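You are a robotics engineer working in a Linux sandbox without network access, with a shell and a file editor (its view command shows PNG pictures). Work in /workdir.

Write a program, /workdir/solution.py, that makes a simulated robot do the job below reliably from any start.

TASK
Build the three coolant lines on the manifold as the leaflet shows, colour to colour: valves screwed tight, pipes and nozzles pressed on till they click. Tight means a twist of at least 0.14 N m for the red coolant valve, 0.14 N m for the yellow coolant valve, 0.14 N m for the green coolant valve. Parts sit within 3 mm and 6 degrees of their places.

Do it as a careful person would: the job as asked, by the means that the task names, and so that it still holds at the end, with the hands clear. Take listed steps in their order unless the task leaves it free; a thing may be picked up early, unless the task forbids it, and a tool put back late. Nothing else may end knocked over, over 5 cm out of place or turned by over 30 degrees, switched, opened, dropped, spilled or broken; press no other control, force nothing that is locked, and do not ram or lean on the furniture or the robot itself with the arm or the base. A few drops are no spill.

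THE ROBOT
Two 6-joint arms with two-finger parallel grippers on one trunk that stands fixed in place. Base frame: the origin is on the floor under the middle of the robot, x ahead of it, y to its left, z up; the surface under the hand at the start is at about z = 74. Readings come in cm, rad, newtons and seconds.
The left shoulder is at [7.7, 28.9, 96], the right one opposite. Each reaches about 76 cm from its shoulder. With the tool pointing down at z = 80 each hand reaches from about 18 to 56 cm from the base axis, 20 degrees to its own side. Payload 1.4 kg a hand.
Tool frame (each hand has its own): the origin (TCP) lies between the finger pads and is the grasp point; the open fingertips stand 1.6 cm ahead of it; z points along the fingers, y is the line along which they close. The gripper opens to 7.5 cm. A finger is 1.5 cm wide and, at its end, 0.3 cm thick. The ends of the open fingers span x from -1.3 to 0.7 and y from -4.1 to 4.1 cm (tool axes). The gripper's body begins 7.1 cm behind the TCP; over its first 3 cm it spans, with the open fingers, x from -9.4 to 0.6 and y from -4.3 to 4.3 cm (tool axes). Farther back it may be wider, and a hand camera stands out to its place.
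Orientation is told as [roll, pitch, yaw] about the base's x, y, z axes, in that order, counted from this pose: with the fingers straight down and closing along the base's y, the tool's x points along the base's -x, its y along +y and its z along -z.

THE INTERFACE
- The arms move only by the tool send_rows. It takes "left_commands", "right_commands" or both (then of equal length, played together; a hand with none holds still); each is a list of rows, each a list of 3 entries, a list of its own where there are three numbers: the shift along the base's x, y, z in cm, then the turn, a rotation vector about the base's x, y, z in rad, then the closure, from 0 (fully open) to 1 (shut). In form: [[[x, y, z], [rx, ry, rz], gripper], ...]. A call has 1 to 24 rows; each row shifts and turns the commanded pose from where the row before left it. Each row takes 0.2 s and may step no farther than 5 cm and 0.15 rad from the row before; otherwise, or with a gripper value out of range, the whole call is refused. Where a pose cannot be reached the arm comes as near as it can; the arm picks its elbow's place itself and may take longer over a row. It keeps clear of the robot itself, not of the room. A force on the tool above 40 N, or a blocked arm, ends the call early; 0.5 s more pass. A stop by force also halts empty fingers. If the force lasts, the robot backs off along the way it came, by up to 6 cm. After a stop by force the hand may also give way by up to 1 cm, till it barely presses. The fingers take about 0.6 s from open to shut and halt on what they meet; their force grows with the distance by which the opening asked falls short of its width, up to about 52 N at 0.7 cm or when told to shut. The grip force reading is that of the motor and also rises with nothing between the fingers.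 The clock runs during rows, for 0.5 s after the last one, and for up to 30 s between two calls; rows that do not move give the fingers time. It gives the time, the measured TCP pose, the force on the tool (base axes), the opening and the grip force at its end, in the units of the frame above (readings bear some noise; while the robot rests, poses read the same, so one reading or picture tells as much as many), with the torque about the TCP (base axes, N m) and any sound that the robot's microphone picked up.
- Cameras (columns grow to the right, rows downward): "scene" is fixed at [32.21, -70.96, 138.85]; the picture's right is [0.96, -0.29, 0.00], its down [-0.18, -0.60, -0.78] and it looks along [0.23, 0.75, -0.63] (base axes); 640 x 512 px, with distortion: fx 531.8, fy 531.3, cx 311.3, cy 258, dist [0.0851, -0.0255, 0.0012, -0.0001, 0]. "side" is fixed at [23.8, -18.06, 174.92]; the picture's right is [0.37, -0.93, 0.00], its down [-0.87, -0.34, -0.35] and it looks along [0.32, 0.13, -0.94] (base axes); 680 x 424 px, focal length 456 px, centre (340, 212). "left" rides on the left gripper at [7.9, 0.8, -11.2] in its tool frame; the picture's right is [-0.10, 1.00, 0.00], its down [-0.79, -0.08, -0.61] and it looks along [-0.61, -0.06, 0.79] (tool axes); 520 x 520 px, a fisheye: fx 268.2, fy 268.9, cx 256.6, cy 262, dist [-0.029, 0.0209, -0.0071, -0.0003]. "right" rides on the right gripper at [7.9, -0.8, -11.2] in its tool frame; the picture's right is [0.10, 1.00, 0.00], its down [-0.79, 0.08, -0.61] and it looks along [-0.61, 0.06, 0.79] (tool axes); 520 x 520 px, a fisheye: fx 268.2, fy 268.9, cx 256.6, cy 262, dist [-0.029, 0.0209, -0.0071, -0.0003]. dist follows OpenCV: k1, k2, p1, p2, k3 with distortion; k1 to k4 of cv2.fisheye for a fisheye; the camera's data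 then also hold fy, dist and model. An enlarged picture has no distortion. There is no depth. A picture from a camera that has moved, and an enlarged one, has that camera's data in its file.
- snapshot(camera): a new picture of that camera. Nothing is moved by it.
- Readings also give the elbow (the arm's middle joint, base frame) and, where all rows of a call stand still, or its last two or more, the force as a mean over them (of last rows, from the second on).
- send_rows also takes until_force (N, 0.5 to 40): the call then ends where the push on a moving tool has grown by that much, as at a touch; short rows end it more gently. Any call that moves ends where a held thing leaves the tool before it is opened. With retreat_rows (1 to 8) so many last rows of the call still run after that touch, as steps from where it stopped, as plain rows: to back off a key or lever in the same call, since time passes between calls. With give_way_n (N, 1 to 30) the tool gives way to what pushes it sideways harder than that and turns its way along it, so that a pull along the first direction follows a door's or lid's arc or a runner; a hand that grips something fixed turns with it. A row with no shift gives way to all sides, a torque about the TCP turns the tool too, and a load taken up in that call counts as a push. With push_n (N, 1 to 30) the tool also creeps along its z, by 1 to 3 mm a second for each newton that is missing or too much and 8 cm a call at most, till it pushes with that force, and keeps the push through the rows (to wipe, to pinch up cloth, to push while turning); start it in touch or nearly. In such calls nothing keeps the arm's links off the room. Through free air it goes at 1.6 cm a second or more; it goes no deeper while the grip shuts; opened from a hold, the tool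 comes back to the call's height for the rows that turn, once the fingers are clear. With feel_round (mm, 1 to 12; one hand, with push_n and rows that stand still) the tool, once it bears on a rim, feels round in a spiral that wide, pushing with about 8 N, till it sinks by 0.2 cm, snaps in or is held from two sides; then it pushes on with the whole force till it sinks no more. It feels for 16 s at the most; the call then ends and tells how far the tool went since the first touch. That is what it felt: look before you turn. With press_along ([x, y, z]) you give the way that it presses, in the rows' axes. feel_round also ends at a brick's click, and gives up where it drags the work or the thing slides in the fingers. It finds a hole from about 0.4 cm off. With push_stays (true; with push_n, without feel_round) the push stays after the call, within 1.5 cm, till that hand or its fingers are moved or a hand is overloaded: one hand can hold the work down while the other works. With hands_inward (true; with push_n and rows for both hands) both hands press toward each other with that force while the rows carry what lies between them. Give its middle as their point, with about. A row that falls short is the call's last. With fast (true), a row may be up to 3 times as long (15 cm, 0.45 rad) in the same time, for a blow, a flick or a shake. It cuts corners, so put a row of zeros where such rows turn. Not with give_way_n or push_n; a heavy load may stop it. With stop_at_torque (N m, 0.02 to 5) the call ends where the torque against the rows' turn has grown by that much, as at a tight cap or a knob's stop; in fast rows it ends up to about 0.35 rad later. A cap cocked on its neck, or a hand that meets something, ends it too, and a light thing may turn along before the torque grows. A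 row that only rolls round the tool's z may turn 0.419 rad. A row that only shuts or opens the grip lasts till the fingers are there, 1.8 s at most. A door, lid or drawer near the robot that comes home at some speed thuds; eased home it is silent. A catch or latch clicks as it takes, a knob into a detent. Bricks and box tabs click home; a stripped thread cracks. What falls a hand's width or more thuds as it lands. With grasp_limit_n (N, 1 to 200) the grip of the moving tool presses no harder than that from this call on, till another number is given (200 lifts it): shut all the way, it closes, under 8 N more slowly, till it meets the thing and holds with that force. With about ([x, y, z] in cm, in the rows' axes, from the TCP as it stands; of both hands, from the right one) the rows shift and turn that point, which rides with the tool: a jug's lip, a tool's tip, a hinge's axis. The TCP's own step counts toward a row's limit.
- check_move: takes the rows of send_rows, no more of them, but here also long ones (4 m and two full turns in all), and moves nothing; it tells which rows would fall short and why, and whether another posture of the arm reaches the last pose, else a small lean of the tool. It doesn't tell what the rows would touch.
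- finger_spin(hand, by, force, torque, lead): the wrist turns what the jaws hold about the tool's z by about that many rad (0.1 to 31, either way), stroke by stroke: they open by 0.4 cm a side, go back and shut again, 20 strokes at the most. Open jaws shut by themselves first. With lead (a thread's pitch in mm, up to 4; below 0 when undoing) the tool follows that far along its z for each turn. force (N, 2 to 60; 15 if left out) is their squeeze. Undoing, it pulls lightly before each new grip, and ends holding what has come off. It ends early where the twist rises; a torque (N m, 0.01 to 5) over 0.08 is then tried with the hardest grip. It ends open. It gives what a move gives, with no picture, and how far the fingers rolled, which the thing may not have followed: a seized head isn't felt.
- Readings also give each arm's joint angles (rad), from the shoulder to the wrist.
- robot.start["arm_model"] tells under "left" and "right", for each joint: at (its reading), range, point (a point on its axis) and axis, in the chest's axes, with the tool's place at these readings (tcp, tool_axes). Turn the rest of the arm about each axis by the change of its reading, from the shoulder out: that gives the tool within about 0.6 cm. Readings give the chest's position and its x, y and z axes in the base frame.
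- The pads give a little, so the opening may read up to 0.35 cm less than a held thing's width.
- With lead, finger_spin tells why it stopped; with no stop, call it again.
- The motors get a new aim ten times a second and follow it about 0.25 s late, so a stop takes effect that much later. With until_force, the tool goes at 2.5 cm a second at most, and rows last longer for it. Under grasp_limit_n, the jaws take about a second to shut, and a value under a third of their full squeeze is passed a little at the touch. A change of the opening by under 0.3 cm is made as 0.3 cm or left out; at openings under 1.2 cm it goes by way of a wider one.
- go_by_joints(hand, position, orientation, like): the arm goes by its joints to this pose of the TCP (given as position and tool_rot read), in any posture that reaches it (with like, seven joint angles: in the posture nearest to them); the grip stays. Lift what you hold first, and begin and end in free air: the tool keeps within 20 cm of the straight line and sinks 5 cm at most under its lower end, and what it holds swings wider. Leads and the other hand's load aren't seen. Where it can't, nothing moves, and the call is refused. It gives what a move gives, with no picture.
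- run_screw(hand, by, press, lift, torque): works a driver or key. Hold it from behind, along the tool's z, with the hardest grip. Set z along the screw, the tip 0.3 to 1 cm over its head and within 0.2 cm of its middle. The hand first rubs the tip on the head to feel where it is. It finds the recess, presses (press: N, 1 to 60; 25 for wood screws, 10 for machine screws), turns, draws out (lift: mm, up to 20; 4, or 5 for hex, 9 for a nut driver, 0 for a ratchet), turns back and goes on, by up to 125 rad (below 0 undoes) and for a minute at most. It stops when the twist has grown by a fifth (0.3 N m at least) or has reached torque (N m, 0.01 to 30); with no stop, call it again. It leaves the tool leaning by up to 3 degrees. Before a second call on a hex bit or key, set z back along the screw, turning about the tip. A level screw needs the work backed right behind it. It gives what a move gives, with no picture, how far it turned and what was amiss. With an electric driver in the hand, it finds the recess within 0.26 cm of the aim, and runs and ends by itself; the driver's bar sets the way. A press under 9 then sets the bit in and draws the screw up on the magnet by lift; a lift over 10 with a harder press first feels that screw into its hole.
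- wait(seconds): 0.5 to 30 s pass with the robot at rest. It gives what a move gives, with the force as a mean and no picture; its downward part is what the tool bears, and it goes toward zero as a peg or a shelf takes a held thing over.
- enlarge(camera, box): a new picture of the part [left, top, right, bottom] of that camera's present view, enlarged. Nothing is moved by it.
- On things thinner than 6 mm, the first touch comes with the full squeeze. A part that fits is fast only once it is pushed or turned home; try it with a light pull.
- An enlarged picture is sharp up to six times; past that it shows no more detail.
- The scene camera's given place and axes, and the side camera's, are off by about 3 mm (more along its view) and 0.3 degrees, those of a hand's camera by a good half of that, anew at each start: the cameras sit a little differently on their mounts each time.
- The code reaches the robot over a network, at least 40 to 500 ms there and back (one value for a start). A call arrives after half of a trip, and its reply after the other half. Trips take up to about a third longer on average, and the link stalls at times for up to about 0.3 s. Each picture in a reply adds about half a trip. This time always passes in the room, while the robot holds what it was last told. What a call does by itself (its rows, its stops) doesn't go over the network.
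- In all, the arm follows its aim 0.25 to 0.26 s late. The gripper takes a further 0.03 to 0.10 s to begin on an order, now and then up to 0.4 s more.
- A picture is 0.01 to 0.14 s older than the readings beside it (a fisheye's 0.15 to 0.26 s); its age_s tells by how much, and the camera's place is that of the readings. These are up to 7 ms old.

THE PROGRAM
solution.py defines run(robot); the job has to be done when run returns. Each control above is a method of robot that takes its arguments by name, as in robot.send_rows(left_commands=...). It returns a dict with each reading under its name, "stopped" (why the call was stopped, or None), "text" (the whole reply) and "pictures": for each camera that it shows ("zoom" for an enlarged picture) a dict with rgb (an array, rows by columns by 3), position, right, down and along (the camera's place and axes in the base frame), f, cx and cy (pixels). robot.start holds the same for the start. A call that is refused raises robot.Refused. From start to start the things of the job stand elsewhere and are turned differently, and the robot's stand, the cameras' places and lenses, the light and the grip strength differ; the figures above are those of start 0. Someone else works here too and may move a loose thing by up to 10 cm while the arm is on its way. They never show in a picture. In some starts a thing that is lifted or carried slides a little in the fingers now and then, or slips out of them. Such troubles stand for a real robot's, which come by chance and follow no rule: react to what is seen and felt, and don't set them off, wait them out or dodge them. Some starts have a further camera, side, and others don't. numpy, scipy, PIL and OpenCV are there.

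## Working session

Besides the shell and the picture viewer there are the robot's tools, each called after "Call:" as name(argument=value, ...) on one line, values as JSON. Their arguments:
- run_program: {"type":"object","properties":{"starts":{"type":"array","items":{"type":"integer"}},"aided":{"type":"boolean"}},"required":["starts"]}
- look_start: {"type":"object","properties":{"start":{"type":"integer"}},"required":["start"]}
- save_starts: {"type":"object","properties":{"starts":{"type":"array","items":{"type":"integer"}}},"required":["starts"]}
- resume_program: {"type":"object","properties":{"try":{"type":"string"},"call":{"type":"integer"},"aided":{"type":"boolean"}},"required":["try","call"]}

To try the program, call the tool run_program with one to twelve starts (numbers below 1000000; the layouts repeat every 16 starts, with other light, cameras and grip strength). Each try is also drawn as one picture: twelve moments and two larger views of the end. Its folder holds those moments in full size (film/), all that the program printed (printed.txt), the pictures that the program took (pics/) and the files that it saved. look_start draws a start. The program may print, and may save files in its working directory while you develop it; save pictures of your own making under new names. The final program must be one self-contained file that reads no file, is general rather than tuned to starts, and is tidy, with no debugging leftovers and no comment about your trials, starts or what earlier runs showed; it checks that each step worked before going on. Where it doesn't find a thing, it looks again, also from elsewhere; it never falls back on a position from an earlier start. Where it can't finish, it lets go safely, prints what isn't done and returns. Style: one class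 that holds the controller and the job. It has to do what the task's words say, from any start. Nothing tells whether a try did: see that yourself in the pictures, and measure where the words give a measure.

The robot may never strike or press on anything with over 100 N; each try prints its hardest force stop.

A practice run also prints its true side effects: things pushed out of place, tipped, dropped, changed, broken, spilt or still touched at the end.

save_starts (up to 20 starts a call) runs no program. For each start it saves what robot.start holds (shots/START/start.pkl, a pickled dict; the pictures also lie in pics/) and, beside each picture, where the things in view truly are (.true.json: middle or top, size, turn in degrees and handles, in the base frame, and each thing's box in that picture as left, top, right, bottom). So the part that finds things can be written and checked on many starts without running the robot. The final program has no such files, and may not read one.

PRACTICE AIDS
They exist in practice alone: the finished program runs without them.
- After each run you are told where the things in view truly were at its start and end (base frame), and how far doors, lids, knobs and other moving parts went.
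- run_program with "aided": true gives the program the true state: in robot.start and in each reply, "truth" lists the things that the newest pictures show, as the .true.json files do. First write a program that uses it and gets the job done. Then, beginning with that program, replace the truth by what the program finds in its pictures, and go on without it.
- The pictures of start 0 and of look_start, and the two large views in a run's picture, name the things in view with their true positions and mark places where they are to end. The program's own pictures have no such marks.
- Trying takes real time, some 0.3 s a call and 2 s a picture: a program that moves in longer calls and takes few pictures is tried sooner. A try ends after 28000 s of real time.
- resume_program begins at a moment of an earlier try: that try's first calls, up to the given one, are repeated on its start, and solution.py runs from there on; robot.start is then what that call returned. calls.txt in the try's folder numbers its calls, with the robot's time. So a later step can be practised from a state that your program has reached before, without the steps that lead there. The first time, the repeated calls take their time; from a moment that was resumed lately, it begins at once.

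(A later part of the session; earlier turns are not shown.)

View /workdir/dev/a.png

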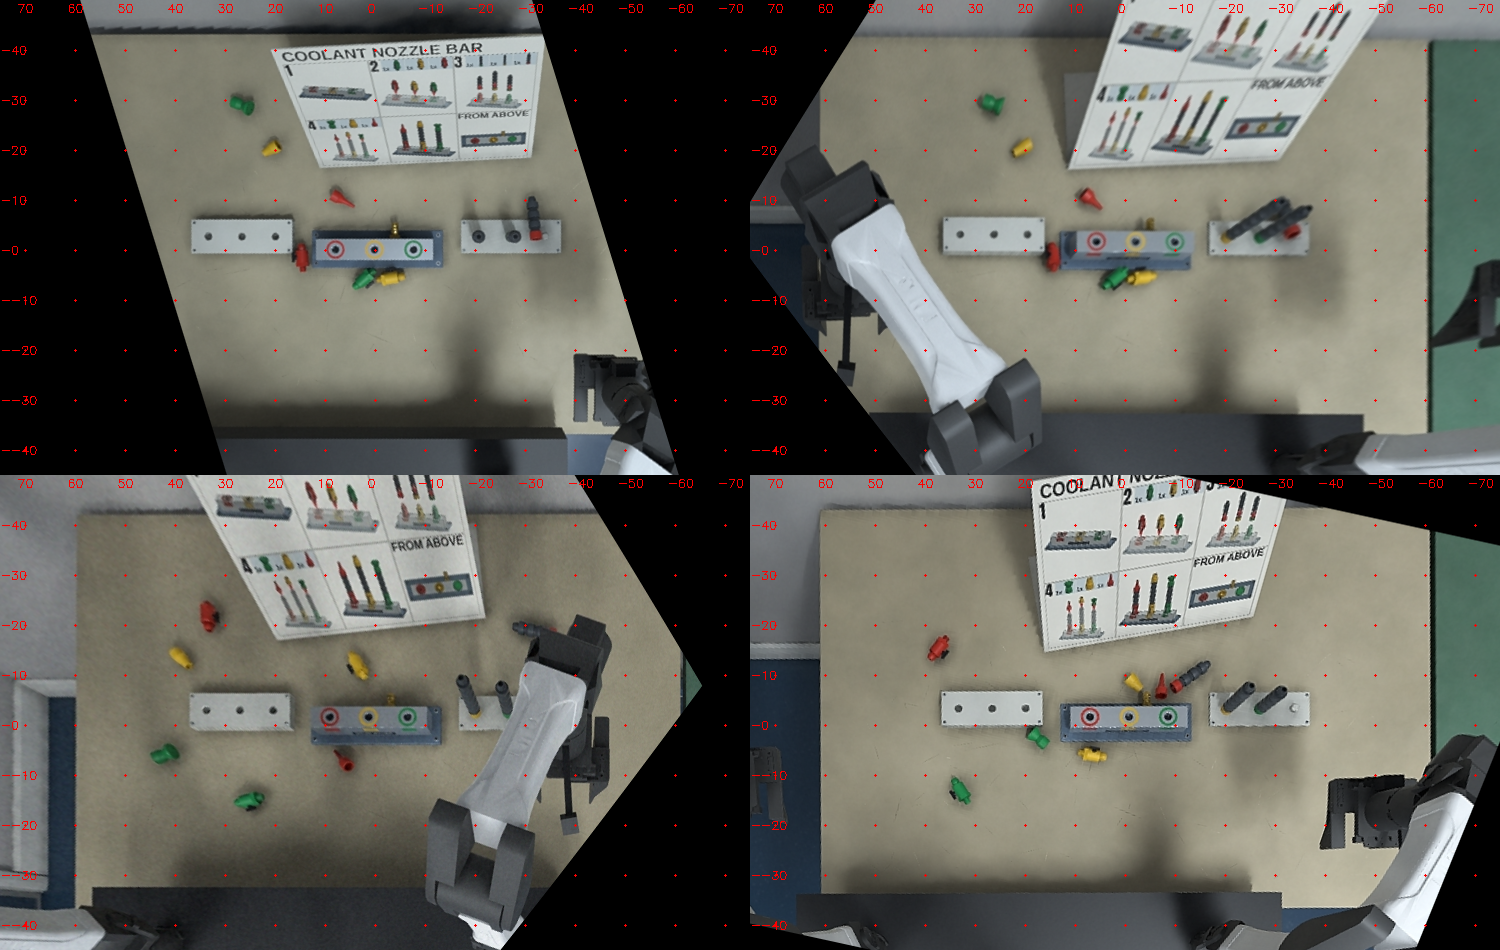

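```bash
cd /workdir; ls; ls dev dev/src; wc dev/src/*.py dev/*.py
```

```text
dev
pics
runs
shots
solution.py
start0
dev:
a.png
b.pkl
b.png
bundle.py
cam.py
e1.py
e2.py
e3.py
err.py
exp.py
fits.pkl
fix.py
hv.py
kin.py
lib.py
m0.png
m1.png
m2.png
m3.png
mk.sh
mont.py
o.py
src
t1.py
t2.py

dev/src:
a_geo.py
b_models.py
c_vision.py
   97   395  3080 dev/src/a_geo.py
   98   596  4549 dev/src/b_models.py
  375  2462 18825 dev/src/c_vision.py
   28   125  1728 dev/bundle.py
   39    88  1951 dev/cam.py
   23    64  1285 dev/e1.py
   31    95  1662 dev/e2.py
   19    64  1233 dev/e3.py
   25    95  1626 dev/err.py
   21    75  1123 dev/exp.py
   73   186  4748 dev/fix.py
   18    70  1190 dev/hv.py
   31    97  1623 dev/kin.py
   16    44   827 dev/lib.py
   10    30   594 dev/mont.py
   22    84  1327 dev/o.py
    8    22   388 dev/t1.py
   27   106  1992 dev/t2.py
  961  4698 49751 total
```

```bash
cd /workdir; cat dev/src/a_geo.py dev/src/b_models.py
```

```text
"""Builds the three coolant lines on the manifold: valves first, then pipes, then nozzles.

Lengths are in cm. Poses are 4x4 matrices in the bench frame: its origin lies on the table under
the middle port, x points to the leaflet, y to the red port and z up. A part's own z runs from its
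foot (thread or socket) to its top. A twist is a shift followed by a rotation vector.
"""
from itertools import product
from types import SimpleNamespace as Record

import cv2
import numpy as np
from scipy.ndimage import gaussian_filter1d
from scipy.spatial.transform import Rotation

X, Y, Z = np.eye(3)
DEG = np.pi / 180


# ---------------------------------------------------------------- poses

def turn(vector):
    vector = np.array(vector, float)
    return Rotation.from_rotvec(vector.reshape(-1, 3)).as_matrix().reshape(vector.shape + (3,))


def spin(axis, angle):
    return turn(np.multiply.outer(angle, axis))


def pose(rotation=np.eye(3), place=(0, 0, 0)):
    rotation, place = np.asarray(rotation), np.asarray(place)
    result = np.zeros(np.broadcast_shapes(rotation.shape[:-2], place.shape[:-1]) + (4, 4))
    result[..., :3, :3], result[..., :3, 3], result[..., 3, 3] = rotation, place, 1
    return result


def inverse(frame):
    return np.linalg.inv(frame)


def carry(frame, points):
    """Points given in a frame (or in each of a stack of frames), in the frame's parent."""
    points = np.asarray(points, float)
    shift = frame[..., :3, 3] if points.ndim == 1 else frame[..., None, :3, 3]
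    return points @ np.swapaxes(frame[..., :3, :3], -1, -2) + shift


def moved(frame, twist, pivot=None):
    """The frame turned about the pivot (its own origin if none is given) and shifted."""
    rotation, place = turn(twist[3:]), frame[:3, 3]
    pivot = place if pivot is None else pivot
    return pose(rotation @ frame[:3, :3], pivot + rotation @ (place - pivot) + twist[:3])


def shifted(frame, shift):
    return pose(frame[..., :3, :3], frame[..., :3, 3] + shift)


def twist_between(start, end):
    rotation = Rotation.from_matrix(end[:3, :3] @ start[:3, :3].T)
    return np.r_[end[:3, 3] - start[:3, 3], rotation.as_rotvec()]


def length(vectors):
    return np.linalg.norm(vectors, axis=-1)


def unit(vectors):
    return vectors / (length(vectors)[..., None] + 1e-12)


def angle_between(a, b):
    return np.arctan2(length(np.cross(a, b)), np.sum(a * b, -1))


def aligning(a, b):
    """The least rotation that takes direction a to direction b."""
    return turn(unit(np.cross(a, b)) * angle_between(a, b)[..., None])


def wrapped(angle):
    return (angle + np.pi) % (2 * np.pi) - np.pi


def circle(radius, height=0.0, count=32):
    angles = np.arange(count) * 2 * np.pi / count + np.pi / 2
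    return np.c_[radius * np.cos(angles), radius * np.sin(angles), np.full(count, height)]


def corners(low, high):
    return np.array(list(product(*zip(low, high))), float)


def box_distance(points, low, high):
    beyond = np.maximum(np.subtract(low, points), points - high)
    return length(np.maximum(beyond, 0)) + np.minimum(beyond.max(-1), 0)


# ---------------------------------------------------------------- the things, as measured

TABLE_HEIGHT = 74.0
TABLE = ((-36, -61, -5), (42.5, 61, 0))
PORT_HEIGHT = 4.3
PORTS = {'red': np.array([0, 7.5, PORT_HEIGHT]), 'yellow': np.array([0, 0, PORT_HEIGHT]),
         'green': np.array([0, -7.5, PORT_HEIGHT])}
BAR = ((-2, -11.25, 0), (2, 11.25, PORT_HEIGHT))
PLATE = ((-3.75, -13, 0), (3.75, 13, 0.8))
BARB = ((2, -4.5, 1.5), (5.2, -2.3, 3.6))
VALVE_RACK = ((-0.85, 16.55, 0), (5.85, 36.45, 1.8))
PIPE_RACK = ((-0.85, -36.45, 0), (5.85, -16.55, 0.8))
RACK_HOLES = [np.array([2.5, y, 1.8]) for y in (19.9, 26.5, 33.1)]
RACK_PEGS = [np.array([2.5, y, 0.8]) for y in (-19.9, -26.5, -33.1)]
FIXTURES = [BAR, PLATE, BARB, VALVE_RACK, PIPE_RACK]
LEAFLET = np.array([[0, -21, 0], [0, 21, 0], [13.5, 21, 26.5], [13.5, -21, 26.5]])
LEAFLET_DEPTH = 19.3
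LEVER = ((-0.25, 1.5, 1.95), (0.25, 2.0, 3.95))


def part_shape(kind, pieces, extras=()):
    """A part made of convex turned pieces, each a paint and a list of (height, radius)."""
    solids = [(paint, np.vstack([circle(r, z) for z, r in outline])) for paint, outline in pieces]
    profile = np.array([point for _, outline in pieces for point in outline])
    return Record(kind=kind, solids=solids + list(extras), profile=profile, length=profile[-1, 0])


def ball(top):
    return [(top - drop, np.sqrt(0.85 ** 2 - (drop - 0.7) ** 2))
            for drop in (1.4, 1.2, 0.95, 0.7, 0.45, 0.2, 0)]


def valve_shape():
    pieces = [('own', [(0, 0.55), (0.1, 0.62), (1.1, 0.62)]),
              ('own', [(1.1, 1.15), (4.0, 1.15), (4.15, 1.0)]), ('own', ball(5.6))]
    hexagon = np.vstack([circle(1.385, z, 6) for z in (1.1, 1.75)])
    stem = circle(0.45, 0, 12)[:, [0, 2, 1]] + [0, 0, 2.95]
    return part_shape('valve', pieces, [('own', hexagon), ('black', corners(*LEVER)),
                                        ('black', np.vstack([stem + Y, stem + 1.5 * Y]))])


def pipe_shape(beads):
    pieces = [('own', [(0, 1.2), (1.25, 1.2)]), ('grey', [(1.25, 1.2), (2.0, 0.9)])]
    for z in 2.0 * np.arange(1, beads + 1):
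        pieces.append(('grey', [(z, 0.9), (z + 0.5, 1.2), (z + 1.25, 1.2), (z + 2, 0.9)]))
    z = 2.0 * beads + 2
    return part_shape('pipe', pieces + [('grey', [(z, 1.2), (z + 1.0, 1.2)]), ('grey', ball(z + 2.7))])


def nozzle_shape(*outlines):
    return part_shape('nozzle', [('own', outline) for outline in outlines])


SHAPES = {
    ('red', 'valve'): valve_shape(),
    ('yellow', 'valve'): valve_shape(),
    ('green', 'valve'): valve_shape(),
    ('red', 'pipe'): pipe_shape(2),
    ('yellow', 'pipe'): pipe_shape(4),
    ('green', 'pipe'): pipe_shape(3),
    ('red', 'nozzle'): nozzle_shape([(0, 1.2), (1.5, 1.2), (2.6, 0.6)], [(2.6, 0.6), (5.0, 0.25)]),
    ('yellow', 'nozzle'): nozzle_shape([(0, 1.2), (1.5, 1.2), (2.2, 0.92)], [(2.2, 0.92), (3.4, 0.75)]),
    ('green', 'nozzle'): nozzle_shape([(0, 1.2), (1.4, 1.2), (2.0, 0.85)],
                                      [(2.0, 0.85), (3.4, 1.5), (3.8, 1.5)]),
}
RESTING_SLOPE = {('red', 'nozzle'): -14 * DEG, ('yellow', 'nozzle'): -12 * DEG,
                 ('green', 'nozzle'): 5 * DEG}


def fixture_edges():
    """Points on the edges of the manifold and the racks, with what lies on their inner side."""
    edges = []

    def add(points, inward, face, tone, rim=False):
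        for point, way in zip(points, np.broadcast_to(inward, points.shape)):
            edges.append((point, way, face, tone, rim))

    def rectangle(middle, u, v, tone, step, rim):
        for along, out in ((u, v), (u, -v), (v, u), (v, -u)):
            spots = np.linspace(-0.85, 0.85, max(2, round(2 * length(along) / step)))
            add(middle + out + np.outer(spots, along), -unit(out), unit(np.cross(u, v)), tone, rim)

    for colour, port in PORTS.items():
        add(port + circle(1.28, 0, 24), circle(1, 0, 24), Z, colour)
        add(port + circle(1.78, 0, 24), -circle(1, 0, 24), Z, colour)
        rectangle(np.array([-2, port[1], 3.27]), 0.5 * Z, 1.4 * Y, colour, 0.5, False)
    for (low, high), tone in ((PLATE, 'blue'), (BAR, 'blue'), (VALVE_RACK, 'white'), (PIPE_RACK, 'white')):
        half = np.subtract(high, low) / 2
        rectangle(np.array(high) - half * [1, 1, 0], half[0] * X, half[1] * Y, tone, 1.2, True)
    for hole in RACK_HOLES:
        add(hole + circle(0.72, 0, 12), -circle(1, 0, 12), Z, 'grey')
    points, inward, faces, tones, rims = map(np.array, zip(*edges))
    return Record(points=points, inward=inward, faces=faces, tones=tones, rims=rims)


FIXTURE_EDGES = fixture_edges()
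```

```bash
cd /workdir; cat dev/src/c_vision.py
```

```text
# ---------------------------------------------------------------- pictures

def given_pose(picture):
    u, _, v = np.linalg.svd(np.array([picture['right'], picture['down'], picture['along']]).T)
    return pose(u @ v, picture['position'])


def make_view(picture, frame, camera):
    return Record(camera=camera, frame=frame, image=np.float32(picture['rgb']),
                  focal=np.array([picture['f'], picture.get('fy', picture['f'])]),
                  centre=np.array([picture['cx'], picture['cy']]), model=picture.get('model'),
                  dist=picture.get('dist'), hidden=np.zeros(picture['rgb'].shape[:2], np.uint8))


def shrunk(view, factor):
    image = cv2.resize(view.image, None, fx=factor, fy=factor, interpolation=cv2.INTER_AREA)
    hidden = cv2.resize(view.hidden, image.shape[1::-1], interpolation=cv2.INTER_NEAREST)
    return Record(**{**vars(view), 'image': image, 'hidden': hidden, 'focal': view.focal * factor,
                     'centre': (view.centre + 0.5) * factor - 0.5})


def distortion(view, square):
    k = view.dist
    terms = k[:4] if view.model == 'fisheye' else (k[0], k[1], k[4], 0)
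    return 1 + square * (terms[0] + square * (terms[1] + square * (terms[2] + square * terms[3])))


def tangential(view, flat):
    x, y, (p, q) = flat[..., 0], flat[..., 1], view.dist[2:4]
    return np.stack([2 * p * x * y + q * (3 * x * x + y * y), p * (x * x + 3 * y * y) + 2 * q * x * y], -1)


def project(view, points):
    local = (points - view.frame[:3, 3]) @ view.frame[:3, :3]
    if view.model == 'fisheye':
        angle = np.minimum(np.arctan2(length(local[..., :2]), local[..., 2]), 1.6)[..., None]
        flat = unit(local[..., :2]) * angle * distortion(view, angle ** 2)
    else:
        flat = np.clip(local[..., :2] / np.maximum(local[..., 2:], 0.05), -8, 8)
        if view.model:
            flat = np.clip(flat, -1.2, 1.2)
            flat = flat * distortion(view, length(flat)[..., None] ** 2) + tangential(view, flat)
    return flat * view.focal + view.centre


def sight(view, pixels):
    """Unit rays through the pixels."""
    flat = seen = (pixels - view.centre) / view.focal
    for _ in range(6 if view.model else 0):
        skew = 0 if view.model == 'fisheye' else tangential(view, flat)
        flat = (seen - skew) / distortion(view, length(flat)[..., None] ** 2)
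    size = length(flat)[..., None]
    angle = size if view.model == 'fisheye' else np.arctan(size)
    return np.concatenate([unit(flat) * np.sin(angle), np.cos(angle)], -1) @ view.frame[:3, :3].T


def at_height(view, pixels, height):
    eye, rays = view.frame[:3, 3], sight(view, pixels)
    return eye + rays * (height - eye[2]) / np.minimum(rays[..., 2:], -1e-3)


def pixels_per_cm(view, point):
    ray = unit(point - view.frame[:3, 3])
    across = unit(np.cross(ray, view.frame[:3, 1]))
    steps = project(view, point + 0.1 * np.array([across, np.cross(ray, across)])) - project(view, point)
    return 10 * length(steps).mean()


def in_sight(view, pixels, border=4):
    """Whether the pixels lie in the picture and are not covered by the robot."""
    size = np.array(view.hidden.shape[::-1])
    inside = ((pixels >= border) & (pixels <= size - 1 - border)).all(-1)
    if view.model == 'fisheye':
        inside &= length((pixels - view.centre) / view.focal) < 0.97
    return inside & (sample(view.hidden, pixels) == 0)


def sample(layer, pixels):
    spots = np.clip(np.rint(pixels), 0, np.array(layer.shape[1::-1]) - 1).astype(int)
    return layer[spots[..., 1], spots[..., 0]]


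def fill(layer, pixels, value=1):
    hull = cv2.convexHull(np.float32(np.clip(pixels, -1e4, 1e4)))
    cv2.fillConvexPoly(layer, np.int32(np.rint(hull * 16)), value, shift=4)


def tone(rgb, name):
    """How strongly colours show the named paint; shading changes the coloured ones but little."""
    r, g, b = rgb[..., 0], rgb[..., 1], rgb[..., 2]
    if name == 'red':
        return (r - np.maximum(g, b)) / (r + 8)
    if name == 'yellow':
        return (np.minimum(r, g) - b - np.maximum(0.6 * r - g, 0)) / (np.maximum(r, g) + 8)
    if name == 'green':
        return 1.3 * (g - np.maximum(r, b)) / (g + 8)
    if name == 'blue':
        return 2.5 * (b - r) / (b + r + 8)
    if name == 'white':
        return 0.6 * np.log(b + 20)
    return -0.6 * np.log((r + g) / 2 + 20)


def paint_map(image, colour):
    """From 0 to 1, whether each pixel shows a part of this colour."""
    level = {'red': 0.42, 'yellow': 0.45, 'green': 0.27}[colour]
    return np.clip((tone(image, colour) - level) * 5 + 0.5, 0, 1)


def dark_map(image):
    """From 0 to 1, whether each pixel shows the dark grey of a pipe or a lever."""
    table = np.median(image[::4, ::4].reshape(-1, 3), axis=0) + 1
    relative = image / table
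    plain = np.clip(3 - 6 * np.ptp(relative, axis=-1) / (relative.max(-1) + 0.1), 0, 1)
    dark = np.clip((0.62 - relative[..., 0]) * 5 + 0.5, 0, 1)
    cool = np.clip((relative[..., 2] + 0.05) / (relative[..., 0] + 0.05) * 8 - 8, 0, 1)
    return dark * np.maximum(cool * plain, np.clip(2.5 - 10 * relative[..., 0], 0, 1))


def behind_fixtures(points, eye):
    way = eye - points + 1e-9
    covered = np.zeros(points.shape[:-1], bool)
    for low, high in FIXTURES:
        a, b = (np.add(low, 0.06) - points) / way, (np.subtract(high, 0.06) - points) / way
        enter, leave = np.minimum(a, b).max(-1), np.maximum(a, b).min(-1)
        covered |= (np.maximum(enter, 0) < leave) & (enter < 1)
    return covered


def draw_part(view, shape, frame):
    """A picture of the numbers (from 1) of the part's pieces, and each piece's corners in it."""
    layer = np.zeros(view.hidden.shape, np.uint8)
    solids = [carry(frame, vertices) for _, vertices in shape.solids]
    outlines = [project(view, vertices) for vertices in solids]
    for i in np.argsort([-length(vertices.mean(0) - view.frame[:3, 3]) for vertices in solids]):
        fill(layer, outlines[i], int(i) + 1)
    return layer, solids, outlines


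def part_outline(view, part, frame):
    """Points where the part's paint ends as seen in the view: places, inward normals and tones."""
    layer, solids, outlines = draw_part(view, part.shape, frame)
    paints = np.array(['none'] + [paint for paint, _ in part.shape.solids])
    step = max(0.12 * pixels_per_cm(view, frame[:3, 3]), 2)
    found = []
    for i, (vertices, pixels) in enumerate(zip(solids, outlines)):
        hull = cv2.convexHull(np.float32(pixels), returnPoints=False)[:, 0]
        hull = np.r_[hull, hull[0]]
        sides = np.diff(pixels[hull], axis=0)
        run = np.r_[0, np.cumsum(length(sides))]
        marks = np.arange(step / 2, min(run[-1], 400 * step), step)
        k = np.searchsorted(run, marks) - 1
        share = ((marks - run[k]) / (run[k + 1] - run[k]))[:, None]
        points = vertices[hull[k]] * (1 - share) + vertices[hull[k + 1]] * share
        spots, inward = project(view, points), unit(sides[k] @ [[0, 1], [-1, 0]])
        inward *= np.sign(np.sum((pixels.mean(0) - spots) * inward, 1))[:, None]
        inner, outer = (paints[sample(layer, spots + side * inward)] for side in (2, -2.5))
        paint = paints[i + 1]
        keep = (inner == paint) & ((outer == 'none') | (outer == 'grey') & (paint == 'own'))
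        found.append((points[keep], inward[keep],
                      np.full(keep.sum(), part.colour if paint == 'own' else 'grey', 'U6')))
    points, inward, tones = (np.concatenate(column) for column in zip(*found))
    keep = in_sight(view, project(view, points)) & ~behind_fixtures(points, view.frame[:3, 3])
    return points[keep], inward[keep], tones[keep]


def fixture_outline(view, covered):
    """The fixtures' edges that the view shows: places, inward normals and tones."""
    edges, eye = FIXTURE_EDGES, view.frame[:3, 3]
    pixels, back = project(view, edges.points), unit(eye - edges.points)
    along = project(view, edges.points + 0.01 * np.cross(edges.inward, edges.faces)) - pixels
    inward = unit(along @ [[0, 1], [-1, 0]])
    inward *= np.sign(np.sum((project(view, edges.points + 0.01 * edges.inward) - pixels) * inward, 1))[:, None]
    keep = (np.sum(back * edges.faces, 1) > 0.15) & (~edges.rims | (np.sum(back * edges.inward, 1) > 0))
    keep &= in_sight(view, pixels) & (sample(covered, pixels) == 0) & ~behind_fixtures(edges.points, eye)
    return edges.points[keep], inward[keep], edges.tones[keep]


def match_edges(view, points, inward, tones, reach):
    """Seeks each edge along its normal. Gives its offset (px), whether it is there, and the
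    offset's change per cm of the point's shift."""
    if not len(points):
        return np.zeros(0), np.zeros(0, bool), np.zeros((0, 3))
    pixels, steps = project(view, points), np.arange(-reach - 4, reach + 4.1, 0.5)
    line = pixels[:, None] + steps[:, None] * inward[:, None]
    across = (inward @ [[0, 1], [-1, 0]])[:, None]
    colours = sum(cv2.remap(view.image, np.float32(line + side * across), None, cv2.INTER_LINEAR,
                            borderMode=cv2.BORDER_REPLICATE) for side in (-1, 0, 1)) / 3
    profile = np.zeros(line.shape[:2])
    for name in set(tones):
        profile[tones == name] = tone(colours[tones == name], name)
    slope = 2 * gaussian_filter1d(profile, 2.0, axis=1, order=1)
    peak = np.argmax(slope[:, 8:-8] * np.exp(-0.5 * (steps[8:-8] / reach) ** 2), axis=1) + 8
    rows = np.arange(len(peak))
    for _ in range(2):
        peak += np.sign(slope[rows, peak + 1] - slope[rows, peak - 1]).astype(int) * (
            np.maximum(slope[rows, peak + 1], slope[rows, peak - 1]) > slope[rows, peak])
    a, b, c = (slope[rows, peak + k] for k in (-1, 0, 1))
    there = (b >= np.maximum(a, c)) & (b > 0.018)
    offset = steps[peak] + there * 0.25 * (a - c) / np.minimum(a - 2 * b + c, -1e-9)
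    change = project(view, points[:, None] + 1e-3 * np.eye(3)) - pixels[:, None]
    return offset, there, np.sum(change * inward[:, None], -1) / 1e-3


def edge_terms(view, outline, reach, pivot):
    """The edges as weighted linear equations for a twist of their body about the pivot."""
    offset, there, change = match_edges(view, *outline, reach)
    rows = np.c_[change, np.cross(outline[0] - pivot, change)]
    noise = np.hypot(0.3 + 0.1 * (reach - 3), 0.012 * length(change))
    return Record(rows=(rows / noise[:, None])[there], values=(offset / noise)[there], expected=len(offset),
                  close=int(np.sum(there & (np.abs(offset) < 2 * noise))))


def solve_robustly(rows, values, stiffness, pull):
    """Least squares that discounts outliers, with a Gaussian prior. Gives the step and what the
    data alone tell about it. Neighbouring edge points err alike, so each counts for less."""
    step = np.zeros(rows.shape[1])
    for width in (8, 4, 2, 1.5, 1.5):
        weights = 0.25 / (1 + ((values - rows @ step) / width) ** 2)
        information = rows.T @ (rows * weights[:, None])
        step = np.linalg.solve(information + stiffness, rows.T @ (values * weights) + stiffness @ pull)
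    return step, information


def middle(part, frame=None):
    return carry(part.frame if frame is None else frame, Z * part.shape.length / 2)


def fit_part(views, part, frame, spread, reach=0.35):
    """Moves the part's pose till its outline lies on the edges in the views. The spread is the
    covariance of the starting pose about the part's middle. Gives the pose, the share of the
    outline that was found, and the pose's new covariance."""
    stiffness, done, share, information = np.linalg.inv(spread), np.zeros(6), 0, 0
    for scale in (1, 0.6, 0.3, 0.1, 0.1):
        pivot = middle(part, frame)
        terms = [edge_terms(view, part_outline(view, part, frame),
                            max(3, round(scale * reach * pixels_per_cm(view, pivot))), pivot) for view in views]
        share = sum(t.close for t in terms) / max(sum(t.expected for t in terms), 25)
        step, information = solve_robustly(np.vstack([t.rows for t in terms]),
                                           np.concatenate([t.values for t in terms]), stiffness, -done)
        frame, done = moved(frame, step, pivot), done + step
    return frame, share, np.linalg.inv(information + stiffness)


def fit_camera(view, covered_by, pivot, spread, reaches):
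    """Moves the view till the fixtures' edges fit. Gives the twist about the pivot, what the
    picture tells about that twist, and the counts of edge points found and expected."""
    stiffness, start, done = np.linalg.inv(spread), view.frame, np.zeros(6)
    for reach in reaches:
        terms = edge_terms(view, fixture_outline(view, covered_by(view)), reach, pivot + done[:3])
        step, information = solve_robustly(-terms.rows, terms.values, stiffness, -done)
        done = done + step
        view.frame = moved(start, done, pivot)
    return done, information, terms.close, terms.expected


def spread_of(shifts, turns):
    return np.diag(np.r_[np.broadcast_to(shifts, 3), np.broadcast_to(turns, 3)] ** 2)


def ring_maps(view, pixels):
    """For each port colour, its tone at the pixels; zero where they are out of sight."""
    colours = cv2.remap(view.image, np.float32(pixels), None, cv2.INTER_LINEAR)
    return {colour: np.float32(tone(colours, colour) * in_sight(view, pixels)) for colour in PORTS}


def find_ports(view, centre, size, height, headings):
    """Seeks the row of three coloured rings in a square of the level plane at this height. Gives
    the score and the bench's pose."""
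    step = 0.15
    ticks = np.arange(-size, size, step)
    x, y = np.meshgrid(centre[0] + ticks, centre[1] + ticks, indexing='ij')
    maps = ring_maps(view, project(view, np.stack([x, y, np.full_like(x, height)], -1)))
    offsets = np.arange(-17, 18) * step
    radius = np.hypot(*np.meshgrid(offsets, offsets))
    bands = [np.float32(np.abs(radius - r) < 0.25) for r in (1.53, 0.6, 2.25)]
    for colour, layer in maps.items():
        ring, hole, outside = (cv2.filter2D(layer, -1, band / band.sum()) for band in bands)
        maps[colour] = np.pad(cv2.dilate(ring - np.maximum(hole, outside), np.ones((3, 3))), 60)
    best = (0, None)
    for heading in headings:
        scores = []
        for colour, port in PORTS.items():
            i, j = 60 + np.rint(spin(Z, heading) @ port / step).astype(int)[:2]
            scores.append(maps[colour][i:i + len(ticks), j:j + len(ticks)])
        score = np.min(scores, axis=0) * 0.7 + np.sum(scores, axis=0) * 0.1
        spot = np.unravel_index(score.argmax(), score.shape)
        if score[spot] > best[0]:
            best = (score[spot], pose(spin(Z, heading), [x[spot], y[spot], height - PORT_HEIGHT]))
    return best


def lying(part, heading, slope=0.0, roll=0.0):
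    """The attitude of a part whose top points to the heading; a valve's lever is then level."""
    slope = slope + RESTING_SLOPE.get((part.colour, part.shape.kind), 0)
    return spin(Z, heading) @ spin(Y, np.pi / 2 - slope) @ spin(Z, roll)


def centred(part, rotation, place):
    return pose(rotation, place - rotation[..., 2] * part.shape.length / 2)


def attitudes(part):
    """The ways in which the part can rest, each with the height of its middle."""
    valve, half = part.shape.kind == 'valve', part.shape.length / 2
    ways = [(lying(part, heading, slope, roll), 1.2 + half * abs(slope) * 0.7)
            for heading in np.arange(0, 360, 10 if half > 3 else 15) * DEG
            for slope in (0, 16 * DEG, -16 * DEG) for roll in ((0, np.pi) if valve else (0,))]
    for heading in np.arange(0, 360, 45 if valve else 360) * DEG:
        ways.append((spin(Z, heading), half + (0 if part.shape.kind == 'nozzle' else 0.75)))
    if part.shape.kind == 'nozzle':
        ways.append((spin(X, np.pi), half))
    return ways


def paint_layers(view, part, frame):
    """Where the part's colour and its dark paint should show."""
    layer = draw_part(view, part.shape, frame)[0]
    paints = np.array(['none'] + [paint for paint, _ in part.shape.solids])
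    own = np.uint8(paints == 'own')[layer]
    return own, np.uint8(layer > 0) - own


def evidence_maps(view, colour, unknown):
    """For the colour and for dark paint: from -1 (not there) to 1 (there), 0 where unknown."""
    known = (unknown == 0) & (view.hidden == 0)
    return [np.float32((2 * layer - 1) * known) for layer in (paint_map(view.image, colour), dark_map(view.image))]


def stencils(view, part, frame):
    """Weights for the evidence maps that add up to 1 if the picture shows just this part."""
    own, dark = paint_layers(view, part, frame)
    width = 2 * max(1, round(0.3 * pixels_per_cm(view, middle(part, frame)))) + 1
    grown = [cv2.dilate(layer, cv2.getStructuringElement(cv2.MORPH_ELLIPSE, (width, width))) - layer
             for layer in (own, own | dark)]
    pipe = part.shape.kind == 'pipe'
    layers = [(own - 1.0 * grown[0]) * (2 if pipe else 1), (dark - 0.5 * grown[1] * pipe)]
    total = sum(np.abs(layer).sum() for layer in layers) + 1e-9
    return [np.float32(layer / total) for layer in layers]


def likeness(view, part, frame, evidence):
    return float(sum(np.sum(a * b) for a, b in zip(stencils(view, part, frame), evidence)))


def likely_poses(view, part, pixel, unknown, count=5):
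    """The best few resting poses of the part whose colour covers about this pixel."""
    factor = min(1, 8 / pixels_per_cm(view, at_height(view, pixel, 1.2)))
    small = shrunk(view, factor)
    evidence = evidence_maps(small, part.colour, cv2.resize(unknown, small.hidden.shape[::-1]))
    pixel, slack, results = (pixel + 0.5) * factor - 0.5, 20, []
    evidence = [np.pad(layer, slack) for layer in evidence]
    for rotation, height in attitudes(part):
        anchor = rotation[:, 2] * (0.6 - part.shape.length / 2) * (part.shape.kind == 'pipe')
        start = at_height(small, pixel, height + anchor[2])
        weights = stencils(small, part, centred(part, rotation, start - anchor))
        x, y, w, h = cv2.boundingRect(np.uint8((weights[0] != 0) | (weights[1] != 0)))
        if not w:
            continue
        scores = sum(cv2.matchTemplate(layer[y:y + h + 2 * slack, x:x + w + 2 * slack],
                                       weight[y:y + h, x:x + w], cv2.TM_CCORR)
                     for layer, weight in zip(evidence, weights))
        _, score, _, spot = cv2.minMaxLoc(scores)
        place = at_height(small, pixel + spot - slack, height + anchor[2]) - anchor
        results.append((score, centred(part, rotation, place)))
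    chosen = []
    for score, frame in sorted(results, key=lambda result: -result[0]):
        axes = slice(1, 3) if part.shape.kind == 'valve' else slice(2, 3)
        if all(angle_between(frame[:3, axes].T, other[:3, axes].T).max() > 25 * DEG for _, other in chosen):
            chosen.append((score, frame))
        if len(chosen) == count:
            break
    return chosen
```

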